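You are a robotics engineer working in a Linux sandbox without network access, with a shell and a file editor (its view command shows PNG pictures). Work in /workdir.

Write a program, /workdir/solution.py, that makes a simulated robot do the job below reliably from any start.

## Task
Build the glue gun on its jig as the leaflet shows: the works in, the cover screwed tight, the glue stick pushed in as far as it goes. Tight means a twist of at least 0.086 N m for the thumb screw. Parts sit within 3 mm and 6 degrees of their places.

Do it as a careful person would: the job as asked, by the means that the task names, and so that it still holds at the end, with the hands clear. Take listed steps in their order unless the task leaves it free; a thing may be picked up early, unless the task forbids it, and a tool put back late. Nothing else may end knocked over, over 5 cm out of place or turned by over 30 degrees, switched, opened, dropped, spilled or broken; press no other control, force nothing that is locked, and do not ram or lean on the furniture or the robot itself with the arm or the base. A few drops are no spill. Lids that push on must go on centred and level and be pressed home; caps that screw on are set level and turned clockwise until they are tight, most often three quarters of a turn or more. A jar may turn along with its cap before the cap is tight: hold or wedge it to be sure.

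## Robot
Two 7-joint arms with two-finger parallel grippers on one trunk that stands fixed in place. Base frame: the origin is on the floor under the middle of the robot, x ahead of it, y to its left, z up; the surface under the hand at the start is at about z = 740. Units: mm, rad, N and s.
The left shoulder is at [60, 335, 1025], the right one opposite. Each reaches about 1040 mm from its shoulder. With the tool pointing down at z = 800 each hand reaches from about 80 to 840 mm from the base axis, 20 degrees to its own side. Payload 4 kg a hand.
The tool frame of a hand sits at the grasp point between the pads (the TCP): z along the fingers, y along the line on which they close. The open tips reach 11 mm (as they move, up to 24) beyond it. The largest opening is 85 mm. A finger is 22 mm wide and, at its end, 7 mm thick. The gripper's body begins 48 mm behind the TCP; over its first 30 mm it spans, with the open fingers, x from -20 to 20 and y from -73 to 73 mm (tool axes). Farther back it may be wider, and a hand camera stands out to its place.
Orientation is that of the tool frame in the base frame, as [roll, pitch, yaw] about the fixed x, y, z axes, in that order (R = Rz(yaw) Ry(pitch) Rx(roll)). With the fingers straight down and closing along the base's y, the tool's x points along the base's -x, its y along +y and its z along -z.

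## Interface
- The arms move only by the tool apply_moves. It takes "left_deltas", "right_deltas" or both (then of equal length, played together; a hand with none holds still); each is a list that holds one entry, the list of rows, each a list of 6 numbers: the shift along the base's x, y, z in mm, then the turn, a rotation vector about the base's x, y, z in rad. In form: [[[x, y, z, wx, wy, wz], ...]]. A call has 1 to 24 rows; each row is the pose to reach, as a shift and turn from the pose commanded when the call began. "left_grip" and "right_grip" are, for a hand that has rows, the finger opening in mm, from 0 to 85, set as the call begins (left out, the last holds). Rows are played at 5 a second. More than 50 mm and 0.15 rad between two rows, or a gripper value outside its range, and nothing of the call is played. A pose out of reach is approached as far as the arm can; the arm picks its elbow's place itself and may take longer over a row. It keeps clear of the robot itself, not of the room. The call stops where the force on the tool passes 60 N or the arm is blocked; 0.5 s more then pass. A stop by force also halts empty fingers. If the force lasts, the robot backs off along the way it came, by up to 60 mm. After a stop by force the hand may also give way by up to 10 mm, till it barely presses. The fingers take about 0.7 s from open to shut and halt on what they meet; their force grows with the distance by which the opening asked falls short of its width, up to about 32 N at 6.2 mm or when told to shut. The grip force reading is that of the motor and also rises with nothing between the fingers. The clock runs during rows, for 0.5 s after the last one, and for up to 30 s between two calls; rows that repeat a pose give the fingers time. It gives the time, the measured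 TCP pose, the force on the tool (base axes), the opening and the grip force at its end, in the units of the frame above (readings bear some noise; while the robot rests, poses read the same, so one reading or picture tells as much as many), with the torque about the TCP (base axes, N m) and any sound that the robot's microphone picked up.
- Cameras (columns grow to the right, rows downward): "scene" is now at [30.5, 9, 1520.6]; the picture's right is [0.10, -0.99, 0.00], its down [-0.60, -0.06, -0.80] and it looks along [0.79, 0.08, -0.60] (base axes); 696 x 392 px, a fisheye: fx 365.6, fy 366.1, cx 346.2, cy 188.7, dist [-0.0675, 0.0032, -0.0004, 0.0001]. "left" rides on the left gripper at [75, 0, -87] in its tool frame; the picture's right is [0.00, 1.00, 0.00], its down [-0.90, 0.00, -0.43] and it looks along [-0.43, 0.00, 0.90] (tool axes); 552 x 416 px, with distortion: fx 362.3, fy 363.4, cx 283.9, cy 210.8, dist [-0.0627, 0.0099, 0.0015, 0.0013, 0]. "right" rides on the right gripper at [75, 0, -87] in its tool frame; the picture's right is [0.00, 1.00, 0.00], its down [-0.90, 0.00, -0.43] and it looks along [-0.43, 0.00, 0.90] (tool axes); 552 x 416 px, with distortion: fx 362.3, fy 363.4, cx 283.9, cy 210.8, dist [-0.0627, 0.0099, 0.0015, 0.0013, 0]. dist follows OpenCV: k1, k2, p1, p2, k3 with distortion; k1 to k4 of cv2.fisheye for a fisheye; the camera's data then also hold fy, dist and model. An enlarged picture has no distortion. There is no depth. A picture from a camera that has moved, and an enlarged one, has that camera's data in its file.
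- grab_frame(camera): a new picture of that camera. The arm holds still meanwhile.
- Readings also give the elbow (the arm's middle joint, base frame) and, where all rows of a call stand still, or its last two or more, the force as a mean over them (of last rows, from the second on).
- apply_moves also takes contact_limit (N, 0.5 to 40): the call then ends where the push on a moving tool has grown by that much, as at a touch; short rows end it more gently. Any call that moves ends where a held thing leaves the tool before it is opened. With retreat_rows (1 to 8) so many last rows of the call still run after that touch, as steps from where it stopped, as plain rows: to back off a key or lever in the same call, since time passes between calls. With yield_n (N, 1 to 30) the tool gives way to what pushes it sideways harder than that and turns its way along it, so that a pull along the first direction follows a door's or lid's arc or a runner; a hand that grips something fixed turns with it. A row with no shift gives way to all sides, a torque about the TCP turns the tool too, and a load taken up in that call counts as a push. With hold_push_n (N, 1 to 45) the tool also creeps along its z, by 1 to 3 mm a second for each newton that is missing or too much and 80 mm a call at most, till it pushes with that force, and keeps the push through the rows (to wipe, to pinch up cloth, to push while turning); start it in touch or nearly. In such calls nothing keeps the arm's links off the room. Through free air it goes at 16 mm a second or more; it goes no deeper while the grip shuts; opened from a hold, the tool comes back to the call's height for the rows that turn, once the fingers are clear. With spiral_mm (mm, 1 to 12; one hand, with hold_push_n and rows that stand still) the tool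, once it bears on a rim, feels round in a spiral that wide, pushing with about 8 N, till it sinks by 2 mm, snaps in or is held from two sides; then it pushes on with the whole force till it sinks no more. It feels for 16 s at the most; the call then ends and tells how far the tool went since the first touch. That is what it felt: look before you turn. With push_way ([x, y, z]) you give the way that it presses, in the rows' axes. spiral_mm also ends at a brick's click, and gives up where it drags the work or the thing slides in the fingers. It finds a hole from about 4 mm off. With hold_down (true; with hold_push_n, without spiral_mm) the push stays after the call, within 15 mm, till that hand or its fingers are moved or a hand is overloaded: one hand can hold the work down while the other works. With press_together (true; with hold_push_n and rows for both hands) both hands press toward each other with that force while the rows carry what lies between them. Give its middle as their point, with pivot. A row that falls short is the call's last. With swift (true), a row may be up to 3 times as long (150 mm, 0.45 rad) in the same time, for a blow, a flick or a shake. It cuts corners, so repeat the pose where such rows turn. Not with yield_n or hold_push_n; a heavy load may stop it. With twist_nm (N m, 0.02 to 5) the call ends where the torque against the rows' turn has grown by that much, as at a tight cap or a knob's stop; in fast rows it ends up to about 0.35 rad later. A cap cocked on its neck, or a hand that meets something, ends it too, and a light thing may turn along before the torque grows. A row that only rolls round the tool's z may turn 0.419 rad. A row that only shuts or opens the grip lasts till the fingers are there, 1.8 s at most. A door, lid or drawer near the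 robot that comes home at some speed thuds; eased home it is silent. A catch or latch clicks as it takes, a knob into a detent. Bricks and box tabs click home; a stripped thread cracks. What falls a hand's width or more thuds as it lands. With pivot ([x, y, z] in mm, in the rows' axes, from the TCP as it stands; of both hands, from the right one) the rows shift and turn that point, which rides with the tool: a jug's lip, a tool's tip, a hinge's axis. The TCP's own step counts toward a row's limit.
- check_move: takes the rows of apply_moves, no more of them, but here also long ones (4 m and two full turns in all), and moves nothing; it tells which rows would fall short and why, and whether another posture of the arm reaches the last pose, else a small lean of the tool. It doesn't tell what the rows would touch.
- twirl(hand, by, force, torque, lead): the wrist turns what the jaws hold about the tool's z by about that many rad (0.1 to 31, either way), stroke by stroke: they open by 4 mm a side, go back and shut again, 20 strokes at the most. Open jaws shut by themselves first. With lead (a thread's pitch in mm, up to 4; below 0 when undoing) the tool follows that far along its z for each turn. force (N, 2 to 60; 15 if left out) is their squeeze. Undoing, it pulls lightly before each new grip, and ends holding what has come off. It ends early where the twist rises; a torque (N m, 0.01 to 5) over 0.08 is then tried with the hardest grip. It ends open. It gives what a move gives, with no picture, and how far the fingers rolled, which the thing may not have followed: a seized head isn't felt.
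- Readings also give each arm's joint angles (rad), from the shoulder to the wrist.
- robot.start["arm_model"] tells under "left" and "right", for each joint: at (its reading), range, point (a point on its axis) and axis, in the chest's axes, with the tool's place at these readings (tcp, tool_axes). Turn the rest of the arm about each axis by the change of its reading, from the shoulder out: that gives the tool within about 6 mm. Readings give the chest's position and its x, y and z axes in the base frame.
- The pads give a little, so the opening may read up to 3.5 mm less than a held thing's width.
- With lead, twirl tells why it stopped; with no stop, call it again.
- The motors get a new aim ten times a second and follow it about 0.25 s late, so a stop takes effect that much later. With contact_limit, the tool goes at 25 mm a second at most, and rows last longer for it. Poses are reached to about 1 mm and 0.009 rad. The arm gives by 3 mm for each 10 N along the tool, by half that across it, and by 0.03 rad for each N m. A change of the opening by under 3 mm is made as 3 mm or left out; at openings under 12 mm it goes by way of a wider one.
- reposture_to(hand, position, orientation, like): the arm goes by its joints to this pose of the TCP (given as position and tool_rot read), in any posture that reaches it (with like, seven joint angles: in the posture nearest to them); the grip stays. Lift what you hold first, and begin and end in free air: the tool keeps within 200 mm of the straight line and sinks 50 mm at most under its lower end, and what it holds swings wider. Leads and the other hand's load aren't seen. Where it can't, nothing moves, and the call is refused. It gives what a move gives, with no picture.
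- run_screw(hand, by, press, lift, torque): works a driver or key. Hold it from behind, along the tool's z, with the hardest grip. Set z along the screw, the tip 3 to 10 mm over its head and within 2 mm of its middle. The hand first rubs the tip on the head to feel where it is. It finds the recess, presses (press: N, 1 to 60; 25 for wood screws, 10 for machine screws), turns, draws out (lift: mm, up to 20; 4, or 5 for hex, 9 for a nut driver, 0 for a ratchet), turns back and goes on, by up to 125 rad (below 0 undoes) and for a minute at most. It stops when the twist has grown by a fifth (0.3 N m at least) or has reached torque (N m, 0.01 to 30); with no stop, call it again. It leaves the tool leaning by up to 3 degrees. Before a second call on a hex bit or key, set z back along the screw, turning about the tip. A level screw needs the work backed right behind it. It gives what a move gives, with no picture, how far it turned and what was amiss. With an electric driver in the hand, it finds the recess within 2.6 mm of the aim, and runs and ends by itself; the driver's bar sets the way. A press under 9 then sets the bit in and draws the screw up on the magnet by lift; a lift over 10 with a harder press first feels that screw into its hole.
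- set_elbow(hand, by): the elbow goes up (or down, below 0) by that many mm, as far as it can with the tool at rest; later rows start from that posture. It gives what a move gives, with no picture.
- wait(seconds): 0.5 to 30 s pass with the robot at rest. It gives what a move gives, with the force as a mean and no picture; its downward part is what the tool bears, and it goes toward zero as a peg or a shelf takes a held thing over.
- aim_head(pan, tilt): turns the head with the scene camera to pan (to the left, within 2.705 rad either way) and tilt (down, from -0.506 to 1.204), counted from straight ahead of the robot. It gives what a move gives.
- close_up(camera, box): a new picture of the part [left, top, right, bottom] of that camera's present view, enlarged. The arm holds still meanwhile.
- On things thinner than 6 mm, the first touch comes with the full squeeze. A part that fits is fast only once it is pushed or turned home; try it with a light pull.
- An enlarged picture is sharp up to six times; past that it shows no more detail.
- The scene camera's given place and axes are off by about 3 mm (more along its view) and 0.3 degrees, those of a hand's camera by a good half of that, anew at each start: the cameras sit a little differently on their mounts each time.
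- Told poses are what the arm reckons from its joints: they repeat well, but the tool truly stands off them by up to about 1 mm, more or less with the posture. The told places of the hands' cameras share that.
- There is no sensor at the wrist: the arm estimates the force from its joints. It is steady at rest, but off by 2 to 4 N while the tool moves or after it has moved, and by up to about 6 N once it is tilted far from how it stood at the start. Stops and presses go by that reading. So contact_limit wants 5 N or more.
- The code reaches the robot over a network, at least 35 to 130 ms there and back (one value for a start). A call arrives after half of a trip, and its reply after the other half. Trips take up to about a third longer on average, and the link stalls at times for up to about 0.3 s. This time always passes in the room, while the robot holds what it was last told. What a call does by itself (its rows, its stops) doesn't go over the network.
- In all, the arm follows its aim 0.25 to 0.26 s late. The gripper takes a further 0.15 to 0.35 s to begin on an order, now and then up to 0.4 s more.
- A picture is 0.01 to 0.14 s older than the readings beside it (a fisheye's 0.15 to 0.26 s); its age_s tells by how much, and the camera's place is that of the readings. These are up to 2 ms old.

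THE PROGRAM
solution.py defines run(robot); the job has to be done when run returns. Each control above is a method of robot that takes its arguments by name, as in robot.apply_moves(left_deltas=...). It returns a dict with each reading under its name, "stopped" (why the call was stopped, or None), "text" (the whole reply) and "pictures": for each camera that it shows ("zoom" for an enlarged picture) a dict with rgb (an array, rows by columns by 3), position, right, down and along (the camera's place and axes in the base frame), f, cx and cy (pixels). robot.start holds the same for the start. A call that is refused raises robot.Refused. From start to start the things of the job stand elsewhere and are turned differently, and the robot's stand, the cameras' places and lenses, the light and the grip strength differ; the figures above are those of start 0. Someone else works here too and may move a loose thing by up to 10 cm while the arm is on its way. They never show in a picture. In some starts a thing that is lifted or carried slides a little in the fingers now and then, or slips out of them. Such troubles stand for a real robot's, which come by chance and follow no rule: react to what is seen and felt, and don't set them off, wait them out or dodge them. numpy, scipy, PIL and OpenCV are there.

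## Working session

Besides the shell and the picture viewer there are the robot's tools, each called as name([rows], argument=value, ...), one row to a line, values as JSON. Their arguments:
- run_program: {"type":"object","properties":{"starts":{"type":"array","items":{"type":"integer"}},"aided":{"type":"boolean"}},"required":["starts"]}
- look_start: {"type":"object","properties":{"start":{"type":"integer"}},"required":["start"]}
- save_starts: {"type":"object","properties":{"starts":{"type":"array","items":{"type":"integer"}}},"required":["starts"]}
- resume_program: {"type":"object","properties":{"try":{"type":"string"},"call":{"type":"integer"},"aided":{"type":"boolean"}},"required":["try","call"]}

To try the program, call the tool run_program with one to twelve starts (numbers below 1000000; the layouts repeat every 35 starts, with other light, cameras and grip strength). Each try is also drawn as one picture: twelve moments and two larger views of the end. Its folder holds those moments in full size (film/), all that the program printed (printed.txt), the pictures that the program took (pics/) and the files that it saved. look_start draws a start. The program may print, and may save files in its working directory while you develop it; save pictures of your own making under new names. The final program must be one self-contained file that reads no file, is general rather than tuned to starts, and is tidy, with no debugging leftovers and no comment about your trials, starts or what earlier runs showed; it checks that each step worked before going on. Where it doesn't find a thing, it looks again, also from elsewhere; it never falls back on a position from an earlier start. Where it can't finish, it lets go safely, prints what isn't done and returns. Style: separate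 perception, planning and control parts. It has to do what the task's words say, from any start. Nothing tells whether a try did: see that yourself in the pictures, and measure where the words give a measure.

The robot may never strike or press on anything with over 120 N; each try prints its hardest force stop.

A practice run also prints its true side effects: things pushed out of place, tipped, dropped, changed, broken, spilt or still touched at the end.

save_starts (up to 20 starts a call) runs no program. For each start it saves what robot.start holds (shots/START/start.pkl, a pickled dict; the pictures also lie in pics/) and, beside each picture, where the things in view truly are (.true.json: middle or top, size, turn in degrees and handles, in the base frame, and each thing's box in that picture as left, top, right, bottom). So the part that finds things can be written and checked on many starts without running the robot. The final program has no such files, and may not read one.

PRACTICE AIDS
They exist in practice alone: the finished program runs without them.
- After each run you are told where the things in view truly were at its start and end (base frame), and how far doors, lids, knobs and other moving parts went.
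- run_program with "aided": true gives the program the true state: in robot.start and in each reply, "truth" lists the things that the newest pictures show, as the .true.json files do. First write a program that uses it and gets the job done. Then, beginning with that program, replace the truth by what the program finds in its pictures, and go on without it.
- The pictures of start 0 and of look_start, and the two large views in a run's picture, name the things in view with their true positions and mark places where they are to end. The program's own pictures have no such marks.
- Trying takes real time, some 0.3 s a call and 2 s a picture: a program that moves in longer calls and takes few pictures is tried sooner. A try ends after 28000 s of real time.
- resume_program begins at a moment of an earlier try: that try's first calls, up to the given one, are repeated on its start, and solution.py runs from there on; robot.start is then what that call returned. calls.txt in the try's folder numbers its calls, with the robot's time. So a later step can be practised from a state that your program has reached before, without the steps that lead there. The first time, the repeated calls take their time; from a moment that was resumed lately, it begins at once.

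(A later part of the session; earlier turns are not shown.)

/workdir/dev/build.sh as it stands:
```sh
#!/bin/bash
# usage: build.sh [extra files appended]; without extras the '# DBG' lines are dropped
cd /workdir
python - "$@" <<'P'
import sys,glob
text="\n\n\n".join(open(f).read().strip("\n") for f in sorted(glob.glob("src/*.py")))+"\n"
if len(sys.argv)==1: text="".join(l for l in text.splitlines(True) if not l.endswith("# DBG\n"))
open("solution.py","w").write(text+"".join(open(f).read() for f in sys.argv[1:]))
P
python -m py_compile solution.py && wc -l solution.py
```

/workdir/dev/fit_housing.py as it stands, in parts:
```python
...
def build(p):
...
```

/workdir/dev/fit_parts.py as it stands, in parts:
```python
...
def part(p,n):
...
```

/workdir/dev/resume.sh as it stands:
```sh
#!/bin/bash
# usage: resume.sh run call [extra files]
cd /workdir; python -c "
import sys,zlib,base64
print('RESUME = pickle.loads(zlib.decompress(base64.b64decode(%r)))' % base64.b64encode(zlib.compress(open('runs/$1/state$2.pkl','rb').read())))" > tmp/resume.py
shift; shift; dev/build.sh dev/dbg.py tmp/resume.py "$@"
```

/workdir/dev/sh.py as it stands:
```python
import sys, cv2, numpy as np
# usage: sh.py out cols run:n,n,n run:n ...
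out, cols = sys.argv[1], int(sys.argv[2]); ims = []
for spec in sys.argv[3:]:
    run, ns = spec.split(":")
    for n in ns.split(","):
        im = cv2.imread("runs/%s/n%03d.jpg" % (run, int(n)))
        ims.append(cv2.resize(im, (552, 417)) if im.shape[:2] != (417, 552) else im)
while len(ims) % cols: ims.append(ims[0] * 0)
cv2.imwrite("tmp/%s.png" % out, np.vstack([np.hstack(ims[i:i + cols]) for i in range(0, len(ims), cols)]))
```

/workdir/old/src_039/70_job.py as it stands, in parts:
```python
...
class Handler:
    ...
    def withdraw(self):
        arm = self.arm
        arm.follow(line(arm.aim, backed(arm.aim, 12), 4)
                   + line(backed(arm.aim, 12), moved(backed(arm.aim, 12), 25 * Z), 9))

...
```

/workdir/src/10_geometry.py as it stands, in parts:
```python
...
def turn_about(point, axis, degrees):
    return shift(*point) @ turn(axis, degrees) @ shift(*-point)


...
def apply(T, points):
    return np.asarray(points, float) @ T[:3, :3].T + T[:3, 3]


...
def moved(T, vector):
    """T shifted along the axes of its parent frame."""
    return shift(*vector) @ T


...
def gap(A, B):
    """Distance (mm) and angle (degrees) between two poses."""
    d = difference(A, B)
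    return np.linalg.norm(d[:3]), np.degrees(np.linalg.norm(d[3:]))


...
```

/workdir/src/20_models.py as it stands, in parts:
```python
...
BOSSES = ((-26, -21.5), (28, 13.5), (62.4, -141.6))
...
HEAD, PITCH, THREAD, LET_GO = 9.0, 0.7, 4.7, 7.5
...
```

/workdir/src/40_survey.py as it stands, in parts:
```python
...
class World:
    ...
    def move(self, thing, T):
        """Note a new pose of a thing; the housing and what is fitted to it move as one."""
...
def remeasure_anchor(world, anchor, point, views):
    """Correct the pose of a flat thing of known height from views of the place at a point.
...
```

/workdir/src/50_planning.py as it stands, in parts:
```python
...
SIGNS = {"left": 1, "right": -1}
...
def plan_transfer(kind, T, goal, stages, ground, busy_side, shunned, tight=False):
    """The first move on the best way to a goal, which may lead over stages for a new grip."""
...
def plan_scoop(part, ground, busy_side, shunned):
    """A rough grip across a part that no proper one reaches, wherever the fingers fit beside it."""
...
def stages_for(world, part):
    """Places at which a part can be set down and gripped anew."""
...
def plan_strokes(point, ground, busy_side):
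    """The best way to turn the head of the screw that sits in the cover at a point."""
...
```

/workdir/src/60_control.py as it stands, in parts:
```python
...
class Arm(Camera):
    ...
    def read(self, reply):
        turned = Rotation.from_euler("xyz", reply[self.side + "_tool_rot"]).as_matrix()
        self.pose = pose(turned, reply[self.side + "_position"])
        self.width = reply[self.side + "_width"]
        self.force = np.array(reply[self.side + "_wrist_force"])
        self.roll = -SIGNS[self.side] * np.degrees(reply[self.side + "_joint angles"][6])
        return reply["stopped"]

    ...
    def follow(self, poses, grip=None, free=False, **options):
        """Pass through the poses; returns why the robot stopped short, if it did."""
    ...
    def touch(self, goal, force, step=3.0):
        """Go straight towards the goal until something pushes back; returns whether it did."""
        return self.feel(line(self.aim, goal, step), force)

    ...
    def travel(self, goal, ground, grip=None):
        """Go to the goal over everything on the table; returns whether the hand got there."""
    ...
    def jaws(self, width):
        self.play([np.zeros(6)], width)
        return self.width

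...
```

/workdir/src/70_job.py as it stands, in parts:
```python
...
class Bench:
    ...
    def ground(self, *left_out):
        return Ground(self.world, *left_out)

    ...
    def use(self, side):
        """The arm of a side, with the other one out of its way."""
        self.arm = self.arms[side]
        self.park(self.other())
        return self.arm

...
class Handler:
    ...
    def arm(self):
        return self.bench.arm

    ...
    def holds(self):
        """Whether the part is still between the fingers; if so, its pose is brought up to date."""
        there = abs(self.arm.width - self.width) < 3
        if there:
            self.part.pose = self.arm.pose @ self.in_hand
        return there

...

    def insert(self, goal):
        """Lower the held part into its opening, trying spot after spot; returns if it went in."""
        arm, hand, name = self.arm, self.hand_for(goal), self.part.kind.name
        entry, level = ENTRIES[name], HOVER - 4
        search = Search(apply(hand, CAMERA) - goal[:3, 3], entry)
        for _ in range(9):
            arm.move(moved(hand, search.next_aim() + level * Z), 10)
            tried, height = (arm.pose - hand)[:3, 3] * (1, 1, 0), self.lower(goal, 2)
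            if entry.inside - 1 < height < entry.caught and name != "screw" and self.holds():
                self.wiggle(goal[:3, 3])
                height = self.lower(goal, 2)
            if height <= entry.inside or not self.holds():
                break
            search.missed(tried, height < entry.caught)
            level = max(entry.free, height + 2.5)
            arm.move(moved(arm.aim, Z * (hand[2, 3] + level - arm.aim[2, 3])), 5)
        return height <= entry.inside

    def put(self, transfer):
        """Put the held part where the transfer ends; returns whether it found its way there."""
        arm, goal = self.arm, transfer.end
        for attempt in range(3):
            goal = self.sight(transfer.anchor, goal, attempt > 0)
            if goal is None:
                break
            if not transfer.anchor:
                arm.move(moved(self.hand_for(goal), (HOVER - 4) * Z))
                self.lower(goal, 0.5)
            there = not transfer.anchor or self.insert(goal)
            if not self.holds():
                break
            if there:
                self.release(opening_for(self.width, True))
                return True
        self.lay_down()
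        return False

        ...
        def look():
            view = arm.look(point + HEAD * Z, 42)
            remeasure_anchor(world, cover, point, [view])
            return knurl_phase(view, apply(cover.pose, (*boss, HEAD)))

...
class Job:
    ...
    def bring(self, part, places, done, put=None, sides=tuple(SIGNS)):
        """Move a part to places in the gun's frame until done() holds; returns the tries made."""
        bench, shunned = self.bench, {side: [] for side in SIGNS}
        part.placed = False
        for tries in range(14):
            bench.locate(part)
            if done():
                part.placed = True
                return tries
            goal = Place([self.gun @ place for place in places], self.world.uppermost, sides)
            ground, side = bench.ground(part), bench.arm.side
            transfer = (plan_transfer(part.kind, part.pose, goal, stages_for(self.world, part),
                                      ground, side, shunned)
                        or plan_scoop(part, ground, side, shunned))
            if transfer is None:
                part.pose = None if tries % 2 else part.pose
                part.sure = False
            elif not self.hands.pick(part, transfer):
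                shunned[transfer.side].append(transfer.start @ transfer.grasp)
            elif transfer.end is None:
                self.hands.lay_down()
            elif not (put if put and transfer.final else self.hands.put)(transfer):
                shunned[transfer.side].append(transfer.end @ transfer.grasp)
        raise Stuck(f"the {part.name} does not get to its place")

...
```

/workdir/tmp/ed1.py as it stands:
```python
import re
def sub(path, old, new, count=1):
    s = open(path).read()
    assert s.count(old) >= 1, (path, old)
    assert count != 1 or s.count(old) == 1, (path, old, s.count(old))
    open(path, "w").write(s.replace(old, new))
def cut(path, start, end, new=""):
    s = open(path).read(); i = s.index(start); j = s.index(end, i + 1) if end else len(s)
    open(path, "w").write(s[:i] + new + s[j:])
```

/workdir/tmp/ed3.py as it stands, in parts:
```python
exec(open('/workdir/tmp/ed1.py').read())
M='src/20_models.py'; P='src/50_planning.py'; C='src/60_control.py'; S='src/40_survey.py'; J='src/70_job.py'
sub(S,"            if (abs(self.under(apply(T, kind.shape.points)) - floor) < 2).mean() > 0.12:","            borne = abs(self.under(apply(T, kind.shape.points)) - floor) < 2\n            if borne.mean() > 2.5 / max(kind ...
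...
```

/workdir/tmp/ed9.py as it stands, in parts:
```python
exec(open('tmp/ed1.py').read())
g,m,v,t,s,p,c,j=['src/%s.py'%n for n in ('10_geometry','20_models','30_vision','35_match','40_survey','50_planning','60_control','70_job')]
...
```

```bash
cd /workdir && sed -n '/== the guide/,/== the carriage/p' runs/042_start12/log.txt | grep -v peck | cut -c1-170 | head -40; echo; sed -n '/== the screw 3/,/== the glue/p' runs/042_start9/log.txt | grep -v peck | cut -c1-190 | head -50; ls runs/042_start10/state*
```

```text
 144 c91 == the guide
 152 c95   measure guide ok (0.64 0.79 False) at [683.9 159.2 751. ] moved [-0.  -1.2 -0. ] up (1.00 -0.00 0.00) (n10 n11)
 152 c95  plan guide (left 18 final 13.62 40 50) 0.8s
 167 c101  pick ((0.74 55.90) (1.88 0.26)) width 18.00 
 174 c104   held ((0.71 23.90) (0.74 25.70)) [ 0.6  0.1 -0.  -0.1 -1.   0.3] n12
 174 c104   anchor housing (0.79 113.59) [0.9 0.9 0. ] rise -0.81 
 178 c106   lower 3.46 xy [ 0.8 -0.6 -0.2 -0.3 -0.3] F [-2.2 -1.8  8.3]
 186 c109   lower 3.36 xy [ 0.6  0.5  0.2 -0.3  0.1] F [-4.6 -3.3  7. ]
 189 c112   lower 3.56 xy [ 0.6  0.7  0.2 -0.3  0.1] F [-5.5 -0.2  7. ]
 197 c115   lower 3.56 xy [ 0.5  1.2 -0.2 -0.  -0.1] F [-3.4 -1.7  7.2]
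 202 c119    feel again 2 False [-3.1  0.1  8.9]
 202 c119   lower 4.86 xy [ 1.1  0.2 -0.5 -0.2 -0.1] F [-3.1  0.1  8.9]
 210 c122   lower 3.46 xy [ 1.   0.4 -0.1 -0.3 -0.2] F [-6.6 -1.3  7.1]
 215 c126    feel again 2 False [-4.5 -1.   8.2]
 215 c126   lower 5.36 xy [ 1.9  0.9 -0.1 -0.3 -0. ] F [-4.5 -1.   8.2]
 221 c130    feel again 2 True [-1.5 -2.   2.6]
 221 c130   lower 5.46 xy [ 1.  -0.7 -0.1 -0.1 -0.2] F [-1.5 -2.   2.6]
 224 c133   lower 3.66 xy [ 0.2  0.4 -0.  -0.2 -0.2] F [-1.3 -1.4  4. ]
 232 c136   lower 3.26 xy [-0.2  0.6 -0.2 -0.3  0.1] F [-4.4 -2.2  5. ]
 237 c140    feel again 2 False [-4.1 -0.9  7.2]
 237 c140   lower 3.36 xy [-0.2 -0.  -0.3 -0.1 -0. ] F [-4.1 -0.9  7.2]
 245 c143   lower 3.06 xy [-0.6 -0.2  0.2 -0.3 -0. ] F [-3.  -2.1  9.1]
 248 c146   lower 5.46 xy [ 2.2 -1.2 -0.1 -0.3  0. ] F [-3.5 -0.9  9.9]
 253 c150    feel again 2 False [-1.7 -1.2  5.8]
 253 c150   lower 3.46 xy [-1.1 -0.  -0.  -0.4  0. ] F [-1.7 -1.2  5.8]
 261 c153   lower 3.46 xy [-1.   0.1 -0.1 -0.2 -0. ] F [ 0.3 -2.8  9.1]
 263 c156   held ((0.72 24.79) (0.74 25.92)) [ 0.1 -0.1 -0.1  0.   0.1 -0.1] n13
 263 c156   anchor housing (0.82 122.89) [-0.5  0.4  0.1] rise -1.01 
 267 c158   lower 3.55 xy [ 0.8 -0.3 -0.3 -0.1 -0.2] F [-4.8 -0.9  8. ]
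 275 c161   lower 3.45 xy [ 0.8  0.5 -0.1 -0.5 -0. ] F [-1.1 -3.2  6.9]
 280 c165    feel again 2 True [-4.1 -1.8  2.1]
 280 c165   lower 5.45 xy [ 0.7 -1.4 -0.3 -0.5 -0.1] F [-4.1 -1.8  2.1]
 285 c169    feel again 2 False [-4.7 -1.3  9.7]
 285 c169   lower 5.55 xy [ 0.8  1.1 -0.6 -0.2 -0.2] F [-4.7 -1.3  9.7]
 290 c173    feel again 2 False [-3.3 -2.6  5.8]
 290 c173   lower 3.25 xy [-0.3 -0.6 -0.1 -0.4 -0.1] F [-3.3 -2.6  5.8]
 298 c176   lower 3.15 xy [-0.4 -0.3 -0.1 -0.5  0.2] F [-0.4 -1.1  7.9]
 304 c180    feel again 2 True [-2.3 -2.   0.1]
 304 c180   lower 5.55 xy [-0.3  1.3 -0.1 -0.2  0. ] F [-2.3 -2.   0.1]
 309 c184    feel again 2 True [-0.7 -1.5  1.9]

1250 c640 == the screw 3
1259 c644   measure screw 3 ok (0.65 0.83 False) at [ 561.4 -209.6  748. ] moved [ 0.6  0.8 -0.4] up (0.00 1.00 0.00) (n108 n109)
1259 c644  plan screw (right 3.80 stage 26.80 24 19) 6.4s
1276 c649  pick ((0.66 18.35) (0.23 0.89)) width 3.60 
1277 c650    ! apply_moves stopped in row 4 (right hand): the held thing left the tool; the commanded pose is now the measured one ()
1277 c650   TRAVEL SHORT right [ 105.8 -183.8   48.9   -3.2   12.8  -60.4] goal [447.5   2.5 801.5] [533.6  97.1  50.4   6.8] roll 50.19
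1277 c650  LAY DOWN 0.00
1287 c656   anchor cover (0.68 132.59) [-0.2 -0.1 -0. ] rise -0.23 
1287 c656   measure screw 3 NOTFOUND (0.43 0.38 True) at [ 547.4 -183.3  760. ] moved [0. 0. 0.] up (-0.98 -0.22 -0.00) (n110 n111)
1293 c661 find_large right board ([ 637. -324.  752.] [ 637. -324.  753.] [ 641. -325.  752.])
1293 c664 find_large left board ([626. 159. 748.] [626. 159. 748.] [626. 159. 748.])
1293 c666 find_large leaflet ([866. -67. 872.] [865. -67. 872.])
1293 c687 find_parts ((stick [ 743. -322.  768.] (299 49)) (screw 3 [ 530. -214.  748.] (62)))
1313 c691   measure screw 3 ok (0.64 0.86 False) at [ 530.5 -214.   748.2] moved [1.  0.4 0.2] up (0.00 1.00 -0.00) (n112 n113)
1313 c691  plan screw (right 3.80 stage 31.22 15 0) 6.2s
1331 c697  PICK FAILED ((0.65 19.00) (0.15 0.41)) width 12.70 0.00
1338 c701   measure screw 3 ok (0.64 0.80 False) at [ 531.6 -217.8  747.9] moved [ 1.  -3.8 -0.1] up (0.00 1.00 -0.00) (n114 n115)
1338 c701  plan screw (right 3.80 stage 30.62 15 0) 5.9s
1356 c707  PICK FAILED ((0.73 38.48) (0.64 1.13)) width 12.70 0.00
1362 c711   measure screw 3 ok (0.67 0.87 False) at [ 532.4 -218.   747.9] moved [ 0.8 -0.2 -0.1] up (0.00 1.00 0.00) (n116 n117)
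1362 c711  plan screw (left 3.80 stage 33.44 15 4) 6.2s
1384 c718  PICK FAILED ((0.64 29.11) (0.79 3.13)) width 12.70 0.00
1395 c723   measure screw 3 ok (0.62 0.94 False) at [ 532.6 -218.4  746.1] moved [ 0.3 -0.4 -2. ] up (0.00 1.00 0.00) (n118 n119)
1395 c723  plan screw (left 3.80 stage 32.84 15 4) 6.3s
1412 c729  PICK FAILED ((0.52 11.22) (0.82 3.97)) width 12.70 0.00
1421 c734   measure screw 3 ok (0.68 0.94 False) at [ 532.7 -218.2  747. ] moved [ 0.1  0.1 -1. ] up (0.00 1.00 0.00) (n120 n121)
1421 c734  plan screw (left 3.80 stage 44.59 46 45) 6.7s
1440 c740  PICK FAILED ((0.76 21.50) (1.16 3.24)) width 12.70 0.00
1452 c745   measure screw 3 ok (0.63 0.92 False) at [ 533.8 -218.2  746.6] moved [ 1.2  0.  -1.5] up (0.00 1.00 0.00) (n122 n123)
1452 c745  plan screw (left 3.80 stage 51.29 46 45) 6.7s
1469 c751  PICK FAILED ((0.73 39.14) (2.70 0.47)) width 12.70 0.00
1479 c756   measure screw 3 ok (0.65 0.92 False) at [ 534.  -218.4  745.9] moved [ 0.1 -0.2 -2.2] up (0.00 1.00 -0.00) (n124 n125)
1479 c756  plan screw (left 3.80 stage 57.14 56 55) 6.4s
1498 c762  PICK FAILED ((0.70 23.14) (0.72 0.51)) width 12.70 0.00
1509 c767   measure screw 3 ok (0.66 0.92 False) at [ 534.2 -218.3  745.9] moved [ 0.2  0.1 -2.2] up (0.00 1.00 -0.00) (n126 n127)
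1509 c767  plan screw (left 3.80 stage 69.01 56 55) 6.5s
1532 c774  PICK FAILED ((0.72 25.44) (0.49 0.04)) width 12.70 0.00
1543 c779   measure screw 3 ok (0.66 0.95 False) at [ 537.6 -218.2  745.6] moved [ 3.4  0.  -2.4] up (0.00 1.00 -0.00) (n128 n129)
1543 c779  plan screw NONE 6.2s
1543 c779  plan screw NONE 12.3s
1543 c779  SCOOP (right 24.00 5.40)
1574 c786  pick ((0.66 32.81) (0.10 0.97)) width 23.90 
1574 c786  LAY DOWN 23.90
1581 c789    feel again 2 True [ 0.   0.7 -0.1]
1581 c789   lower -0.32 xy [-0.1 -0.5  0.  -0.1 -0. ] F [ 0.   0.7 -0.1]
1590 c795   measure screw 3 ok (0.68 0.86 False) at [450.1   0.3 747.6] moved [ 0.2  0.7 -0.1] up (0.00 1.00 0.00) (n130 n131)
1590 c795  plan screw (left 16.00 final 12.69 49 40) 0.8s
1604 c801  pick ((0.77 42.33) (1.40 0.27)) width 15.50 
1608 c803   held ((0.84 38.62) (0.85 40.31)) [ 0.2  0.3  0.1  0.  -0.3 -0. ] n132
1608 c803   anchor cover (0.72 296.45) [-1.3  1.  -0.1] rise 0.98 
runs/042_start10/state103.pkl
runs/042_start10/state123.pkl
runs/042_start10/state143.pkl
runs/042_start10/state162.pkl
runs/042_start10/state183.pkl
runs/042_start10/state202.pkl
runs/042_start10/state223.pkl
runs/042_start10/state253.pkl
runs/042_start10/state314.pkl
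runs/042_start10/state427.pkl
runs/042_start10/state51.pkl
runs/042_start10/state596.pkl
runs/042_start10/state687.pkl
runs/042_start10/state723.pkl
runs/042_start10/state736.pkl
runs/042_start10/state83.pkl
```

```bash
cd /workdir && python dev/sh.py a 3 042_start12:10,12,13 042_start9:112,113,118 && sed -n '/== the guide/,/== the carriage/p' runs/042_start12/log.txt | grep -v "peck\|lower\|feel" | cut -c1-170 | tail -22
```

```text
 415 c249    ! apply_moves stopped in row 7 (left hand): the held thing left the tool; the commanded pose is now the measured one ()
 415 c249   TRAVEL SHORT left [59.4 -5.5 41.2  0.5 -0.1  3.2] goal [455.5  20.  800.6] [ 464.6 -134.5   38.9   44.2] roll -88.92
 426 c255   measure guide NOTFOUND (0.27 0.00 True) at [510.5  -5.6 750.1] moved [0. 0. 0.] up (-0.01 -0.00 -1.00) (n15 n16)
 432 c259 find_large cover ([ 677. -233.  756.] [ 677. -232.  756.])
 432 c262 find_large right board ([ 698. -230.  752.] [ 698. -229.  753.] [ 697. -230.  752.])
 432 c265 find_large left board ([677. 260. 748.] [677. 260. 748.] [677. 261. 748.])
 432 c267 find_large leaflet ([928.  28. 872.] [928.  28. 872.])
 432 c288 find_parts ((guide [621.   5. 761.] (53 16 14)) (carriage [742. 184. 758.] (72 16 16)) (pilot light [816. 263. 746.] (39 9 8)) (switch [699. 371. 746.] (115 20 
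 471 c292   anchor housing (0.77 666.38) [-1.3 -1.2 -0.2] rise -0.07 
 471 c292   measure guide ok (0.67 0.97 False) at [621.    5.3 760.3] moved [-0.3 -0.2 -0.7] up (-0.00 1.00 0.00) (n17 n18)
 471 c292  plan guide (left 22 stage 17.44 55 34) 1.3s
 483 c297  pick ((0.69 42.99) (0.94 0.16)) width 22.00 
 487 c299   held ((0.89 31.63) (0.88 31.74)) [ 1.1  0.4  0.1 -0.1 -0.5  0.1] n19
 500 c307   measure guide ok (0.67 1.03 False) at [450.7  -1.1 749.3] moved [ 1.2 -1.4 -0.2] up (0.00 -0.00 -1.00) (n20 n21)
 500 c307  plan guide (right 22 final 3.61 9 9) 0.1s
 513 c313  pick ((0.74 49.22) (0.51 0.28)) width 22.00 
 517 c315   held ((0.79 33.18) (0.81 34.33)) [ 0.7  0.4  0.2 -0.1 -0.1  0.4] n22
 517 c315   anchor housing (0.80 416.80) [ 0.4 -0.5 -0. ] rise 0.57 
 529 c323   anchor housing (0.75 969.14) [-0.4 -0.1 -0. ] rise 0.12 
 529 c323   measure guide ok (0.71 0.97 False) at [738.8 -32.5 767.1] moved [-0.8 -0.3  0.5] up (-0.00 0.00 1.00) (n23 n24)
 529 c323   error guide ([ 0.4 -0.2  0.2] [-0.  -0.   0.1]) 
 529 c323 == the carriage
```

View /workdir/tmp/a.png

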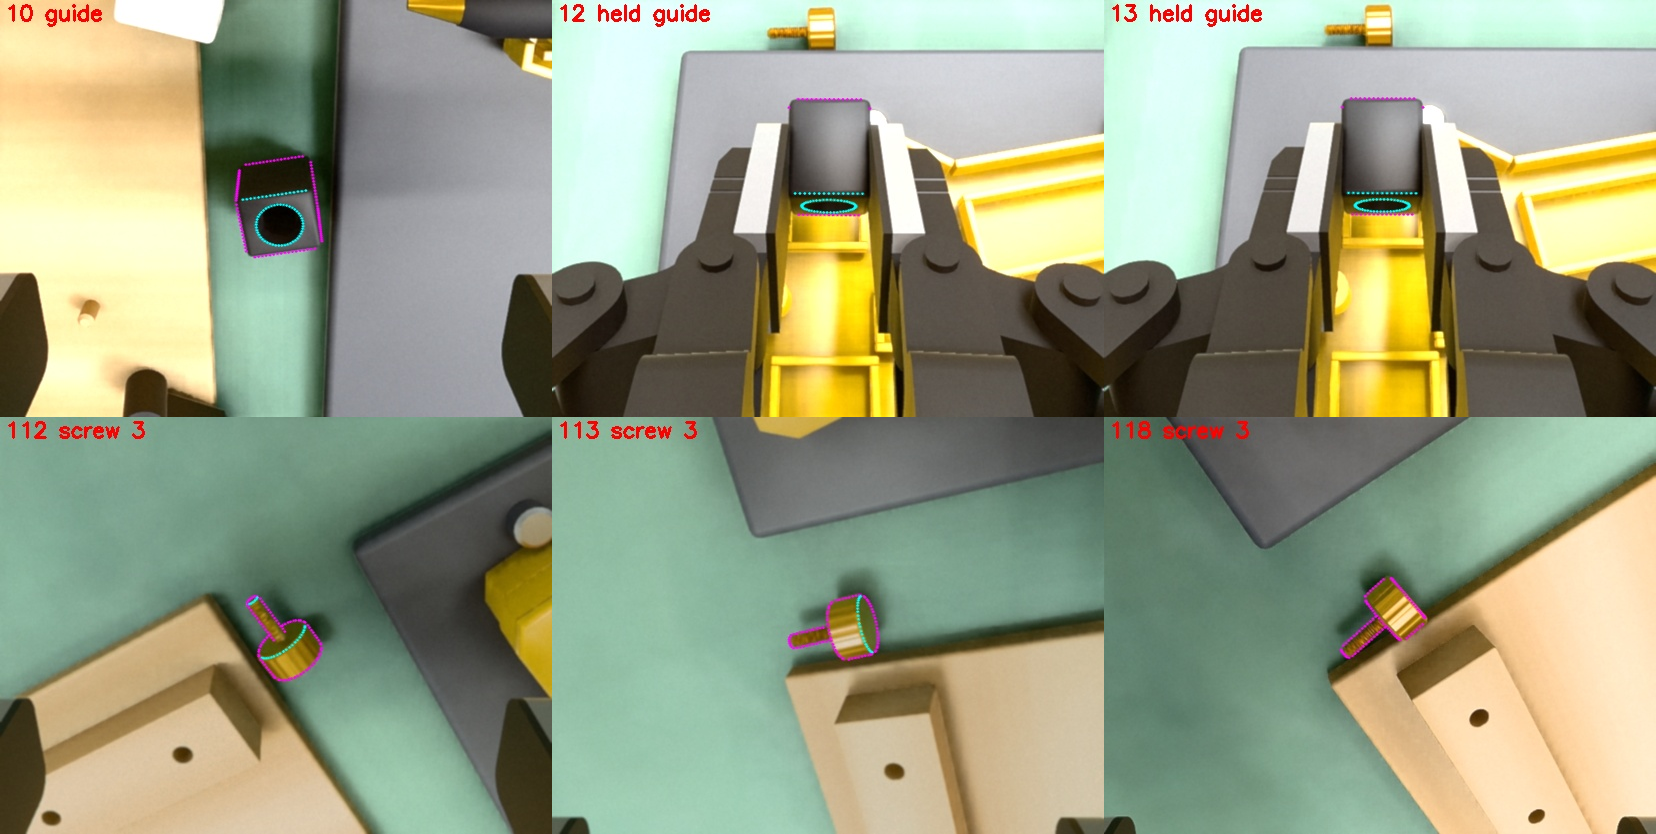

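```bash
cd /workdir && cat > tmp/ed10.py <<'E'
exec(open('tmp/ed1.py').read())
j='src/70_job.py'
sub(j,'''    def insert(self, goal):
        """Lower the held part into its opening, trying spot after spot; returns if it went in."""
''','''    def insert(self, goal, slack):
        """Lower the held part into its opening, trying spot after spot; returns if it went in."""
''')
sub(j,'''            if height <= entry.inside or not self.holds():''','''            if height <= entry.inside + slack or not self.holds():''')
sub(j,'''        return height <= entry.inside
''','''        return height <= entry.inside + slack
''')
sub(j,'self.insert(goal)','self.insert(goal, 0.5 * attempt)')
sub(j,'''        bench, shunned = self.bench, {side: [] for side in SIGNS}
        part.placed = False
        for tries in range(14):''','''        bench, shunned, misses = self.bench, {side: [] for side in SIGNS}, 0
        part.placed = False
        for tries in range(14):''')
sub(j,'''            transfer = (plan_transfer(part.kind, part.pose, goal, stages_for(self.world, part),
                                      ground, side, shunned)
                        or plan_scoop(part, ground, side, shunned))
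''','''            proper = partial(plan_transfer, part.kind, part.pose, goal,
                             stages_for(self.world, part), ground, side, shunned)
            rough = partial(plan_scoop, part, ground, side, shunned)
            transfer = (proper() or rough()) if misses < 3 else (rough() or proper())
            misses %= 3
''')
sub(j,'''                shunned[transfer.side].append(transfer.start @ transfer.grasp)
            elif transfer.end is None:''','''                shunned[transfer.side].append(transfer.start @ transfer.grasp)
                misses += 1
            elif transfer.end is None:''')
E
python tmp/ed10.py && cat > dev/x_twist.py <<'E'

def experiment(job):
    b, h, w = job.bench, job.hands, job.world
    for screw, boss in zip(w.screws, BOSSES):
        point = apply(w["cover"].pose, (*boss, 0)); st = plan_strokes(point, b.ground(screw), b.arm.side); arm = b.use(st.side)
        arm.travel(moved(st.first, 20 * Z), b.ground(), 25)
        view = arm.look(point + HEAD * Z, 42); remeasure_anchor(w, w["cover"], point, [view])
        first = moved(st.first, apply(w["cover"].pose, (*boss, 0)) - point); point = apply(w["cover"].pose, (*boss, 0))
        arm.move(moved(first, 18 * Z)); arm.touch(first, 9)
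        def twist():
            out = []
            for _ in range(2):
                r = b.robot.wait(seconds=1.0); s = arm.side
                out.append(r[s + "_ft_torque"][2] + np.cross(np.array(r[s + "_position"]) - point, r[s + "_wrist_force"])[2] / 1000)
            return np.round(out, 3).tolist()
        for degrees in (40, 56, 48, 64):
            poses = [turn_about(point, Z, -a) @ first for a in np.linspace(0, degrees, degrees // 8 + 1)]
            arm.follow(poses[1:]); free = twist(); arm.follow(poses[-2::-1] + [first])
            arm.jaws(0); arm.follow(poses[1:]); held = twist(); F = arm.force; arm.jaws(25); opened = twist(); arm.follow(poses[-2::-1] + [first])
            print(screw.name, st.tilt, degrees, "free", free, "held", held, "opened", opened, F)
        arm.withdraw()
E
dev/resume.sh 042_start10 687 dev/x_twist.py
```

```text
2748 solution.py
```

resume_program(try="042_start10", call=687)

```text
start 10: the program ran to its end; ended at 1645 s after 159 calls; force stops 0; side effects: none; picture: runs/043_start10/film.png
truly, at the start (base frame, mm): heater middle [754.0, 194.0, 758.0], turned -144.0 degrees; red stick sleeve middle [768.0, 361.0, 749.0], turned 166.0 degrees; white feed carriage middle [767.0, 279.0, 758.0], turned 172.0 degrees; black stick guide middle [646.0, 192.0, 758.0], turned 20.0 degrees; glue gun trigger middle [594.0, 192.0, 756.0], turned -4.0 degrees; power switch middle [627.0, 394.0, 754.0], turned 116.0 degrees; pilot light module middle [702.0, 315.0, 761.0], turned -159.0 degrees; battery cell middle [623.0, 261.0, 757.0], turned -90.0 degrees; charging module middle [625.0, 309.0, 757.0], turned 167.0 degrees; glue gun cover middle [666.0, -228.0, 755.0], turned -90.0 degrees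; long glue stick middle [799.0, -225.0, 763.0], turned -90.0 degrees; thumb screw middle [702.0, -118.0, 748.0], turned -24.0 degrees; thumb screw middle [593.0, -195.0, 761.0], turned -90.0 degrees; thumb screw middle [503.0, -237.0, 748.0], turned 62.0 degrees; right gun parts board middle [688.0, -225.0, 752.0], turned -90.0 degrees; glue gun housing middle [673.0, 23.0, 765.0], turned -90.0 degrees
truly, at the end (base frame, mm): heater middle [741.0, 98.0, 767.0], turned -90.0 degrees; red stick sleeve middle [740.0, 49.0, 767.0], turned -90.0 degrees; white feed carriage middle [741.0, 18.0, 767.0], turned 90.0 degrees; black stick guide middle [740.0, -33.0, 767.0], turned 90.0 degrees; glue gun trigger middle [687.0, 23.0, 765.0], turned -98.0 degrees; power switch middle [716.0, -25.0, 771.0], turned -90.0 degrees; pilot light module middle [719.0, -2.0, 770.0], turned -90.0 degrees; battery cell middle [667.0, -28.0, 766.0], turned 100.0 degrees; charging module middle [618.0, -36.0, 766.0], turned -80.0 degrees; glue gun cover middle [673.0, 22.0, 774.0], turned -90.0 degrees; long glue stick middle [799.0, -225.0, 763.0], turned -90.0 degrees; thumb screw middle [754.0, -6.0, 779.0], turned 77.0 degrees; thumb screw middle [598.0, -40.0, 779.0], turned -149.0 degrees; glue gun housing middle [673.0, 22.0, 765.0], turned -90.0 degrees; glue gun jig middle [678.0, 30.0, 750.0], turned -90.0 degrees; right gun parts board middle [688.0, -225.0, 752.0], turned -90.0 degrees
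screw 1 10 40 free [0.13, 0.14] held [0.179, 0.169] opened [0.149, 0.159] [ 1.7 -1.8  0.1]
screw 1 10 56 free [0.099, 0.099] held [0.151, 0.151] opened [0.141, 0.131] [ 0.2  1.8 -0.6]
screw 1 10 48 free [0.259, 0.249] held [0.03, 0.03] opened [0.099, 0.109] [-0.3 -1.5 -1.7]
screw 1 10 64 free [0.16, 0.16] held [0.198, 0.189] opened [0.179, 0.169] [ 1.3 -3.5  0.1]
screw 2 19 40 free [0.093, 0.071] held [0.022, 0.033] opened [0.172, 0.182] [ 0.8 -1.   0.2]
screw 2 19 56 free [0.076, 0.087] held [0.186, 0.165] opened [0.234, 0.234] [-2.  -1.6 -3.7]
screw 2 19 48 free [0.322, 0.322] held [0.335, 0.324] opened [0.353, 0.363] [ 0.6 -2.9  0.5]
screw 2 19 64 free [0.212, 0.222] held [0.081, 0.06] opened [-0.084, -0.105] [-0.3  0.1  1.1]
screw 3 0 40 free [0.15, 0.16] held [0.02, 0.02] opened [0.03, 0.03] [-1.1 -0.8 -1.4]
screw 3 0 56 free [-0.04, -0.05] held [-0.011, -0.02] opened [-0.03, -0.02] [ 0.6 -1.4 -0.5]
screw 3 0 48 free [0.079, 0.069] held [0.041, 0.03] opened [-0.02, -0.01] [ 0.3  1.3 -2.9]
screw 3 0 64 free [0.17, 0.18] held [0.09, 0.1] opened [0.101, 0.101] [-1.2 -0.9 -1.7]
t 1645 calls 846 real 2040 cpu 3 MB 154
```

```bash
cd /workdir && cat > dev/x_twist.py <<'E'

def experiment(job):
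    b, h, w = job.bench, job.hands, job.world
    for screw, boss in list(zip(w.screws, BOSSES))[::-1]:
        point = apply(w["cover"].pose, (*boss, 0)); st = plan_strokes(point, b.ground(screw), b.arm.side); arm = b.use(st.side)
        arm.travel(moved(st.first, 20 * Z), b.ground(), 25)
        view = arm.look(point + HEAD * Z, 42); remeasure_anchor(w, w["cover"], point, [view])
        first = moved(st.first, apply(w["cover"].pose, (*boss, 0)) - point); point = apply(w["cover"].pose, (*boss, 0))
        arm.move(moved(first, 18 * Z)); arm.touch(first, 9)
        poses = [turn_about(point, Z, -a) @ first for a in np.linspace(0, 36, 19)]
        def go(limit):
            why = arm.follow(poses[1:], twist_nm=limit); a = gap(arm.pose, first)[1]; arm.jaws(25)
            arm.follow(poses[int(a / 2)::-3] + [first]); return ("stop@%d" % a if why else "none"), why
        for limit in (0.086, 0.11, 0.135, 0.16, 0.2):
            free = go(limit); arm.jaws(0); held = go(limit)
            print(screw.name, st.tilt, limit, "free", free[0], "held", held[0], (held[1] or "")[:150] if limit < 0.1 else "")
        if not st.tilt:
            for torque in (0.086, 0.12):
                r = b.robot.twirl(hand=arm.side, by=1.0, force=60, torque=torque); arm.read(r); arm.aim = arm.pose
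                print([l[:300] for l in r["text"].split("\n") if l and not l.startswith(("left_", "right_", "time", "chest", "head"))])
        arm.jaws(25); arm.withdraw()
E
dev/resume.sh 042_start10 687 dev/x_twist.py
```

```text
2748 solution.py
```

resume_program(try="042_start10", call=687)

```text
start 10: the program ran to its end; ended at 1620 s after 127 calls; force stops 0; side effects: none; picture: runs/044_start10/film.png
truly, at the start (base frame, mm): heater middle [754.0, 194.0, 758.0], turned -144.0 degrees; red stick sleeve middle [768.0, 361.0, 749.0], turned 166.0 degrees; white feed carriage middle [767.0, 279.0, 758.0], turned 172.0 degrees; black stick guide middle [646.0, 192.0, 758.0], turned 20.0 degrees; glue gun trigger middle [594.0, 192.0, 756.0], turned -4.0 degrees; power switch middle [627.0, 394.0, 754.0], turned 116.0 degrees; pilot light module middle [702.0, 315.0, 761.0], turned -159.0 degrees; battery cell middle [623.0, 261.0, 757.0], turned -90.0 degrees; charging module middle [625.0, 309.0, 757.0], turned 167.0 degrees; glue gun cover middle [666.0, -228.0, 755.0], turned -90.0 degrees; long glue stick middle [799.0, -225.0, 763.0], turned -90.0 degrees; thumb screw middle [702.0, -118.0, 748.0], turned -24.0 degrees; thumb screw middle [593.0, -195.0, 761.0], turned -90.0 degrees; thumb screw middle [503.0, -237.0, 748.0], turned 62.0 degrees; right gun parts board middle [688.0, -225.0, 752.0], turned -90.0 degrees; glue gun housing middle [673.0, 23.0, 765.0], turned -90.0 degrees
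truly, at the end (base frame, mm): glue gun trigger middle [687.0, 24.0, 765.0], turned -98.0 degrees; power switch middle [716.0, -25.0, 771.0], turned -90.0 degrees; pilot light module middle [719.0, -1.0, 770.0], turned -90.0 degrees; glue gun cover middle [673.0, 22.0, 774.0], turned -90.0 degrees; long glue stick middle [799.0, -225.0, 763.0], turned -90.0 degrees; thumb screw middle [754.0, -6.0, 779.0], turned 78.0 degrees; thumb screw middle [598.0, -40.0, 779.0], turned -148.0 degrees; thumb screw middle [719.0, 48.0, 779.0], turned 151.0 degrees; glue gun housing middle [673.0, 23.0, 765.0], turned -90.0 degrees; glue gun jig middle [678.0, 30.0, 750.0], turned -90.0 degrees; glue gun leaflet middle [929.0, 123.0, 873.0], turned -92.0 degrees; left gun parts board middle [678.0, 260.0, 748.0], turned -90.0 degrees; right gun parts board middle [688.0, -225.0, 752.0], turned -90.0 degrees
screw 3 0 0.086 free none held stop@0 stopped in row 2 (left hand): the torque grew by the amount asked; the commanded pose is now the measured one
screw 3 0 0.11 free stop@1 held stop@8 
screw 3 0 0.135 free stop@8 held stop@3 
screw 3 0 0.16 free stop@4 held stop@9 
screw 3 0 0.2 free none held none 
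['fingers rolled: 0.035', 'strokes: 2', 'stopped: the twist at the wrist rose to the torque asked for']
['fingers rolled: 0.035', 'strokes: 2', 'stopped: the twist at the wrist rose to the torque asked for']
screw 2 19 0.086 free stop@0 held none 
screw 2 19 0.11 free stop@11 held stop@1 
screw 2 19 0.135 free stop@20 held stop@18 
screw 2 19 0.16 free stop@1 held stop@25 
screw 2 19 0.2 free none held stop@4 
screw 1 0 0.086 free stop@1 held stop@1 stopped in row 3 (left hand): the torque grew by the amount asked; the commanded pose is now the measured one
screw 1 0 0.11 free none held stop@6 
screw 1 0 0.135 free none held stop@1 
screw 1 0 0.16 free stop@5 held stop@1 
screw 1 0 0.2 free none held stop@6 
['fingers rolled: 0.017', 'strokes: 2', 'stopped: the twist at the wrist rose to the torque asked for']
['fingers rolled: 0.035', 'strokes: 2', 'stopped: the twist at the wrist rose to the torque asked for']
t 1619 calls 814 real 287 cpu 2 MB 155
```

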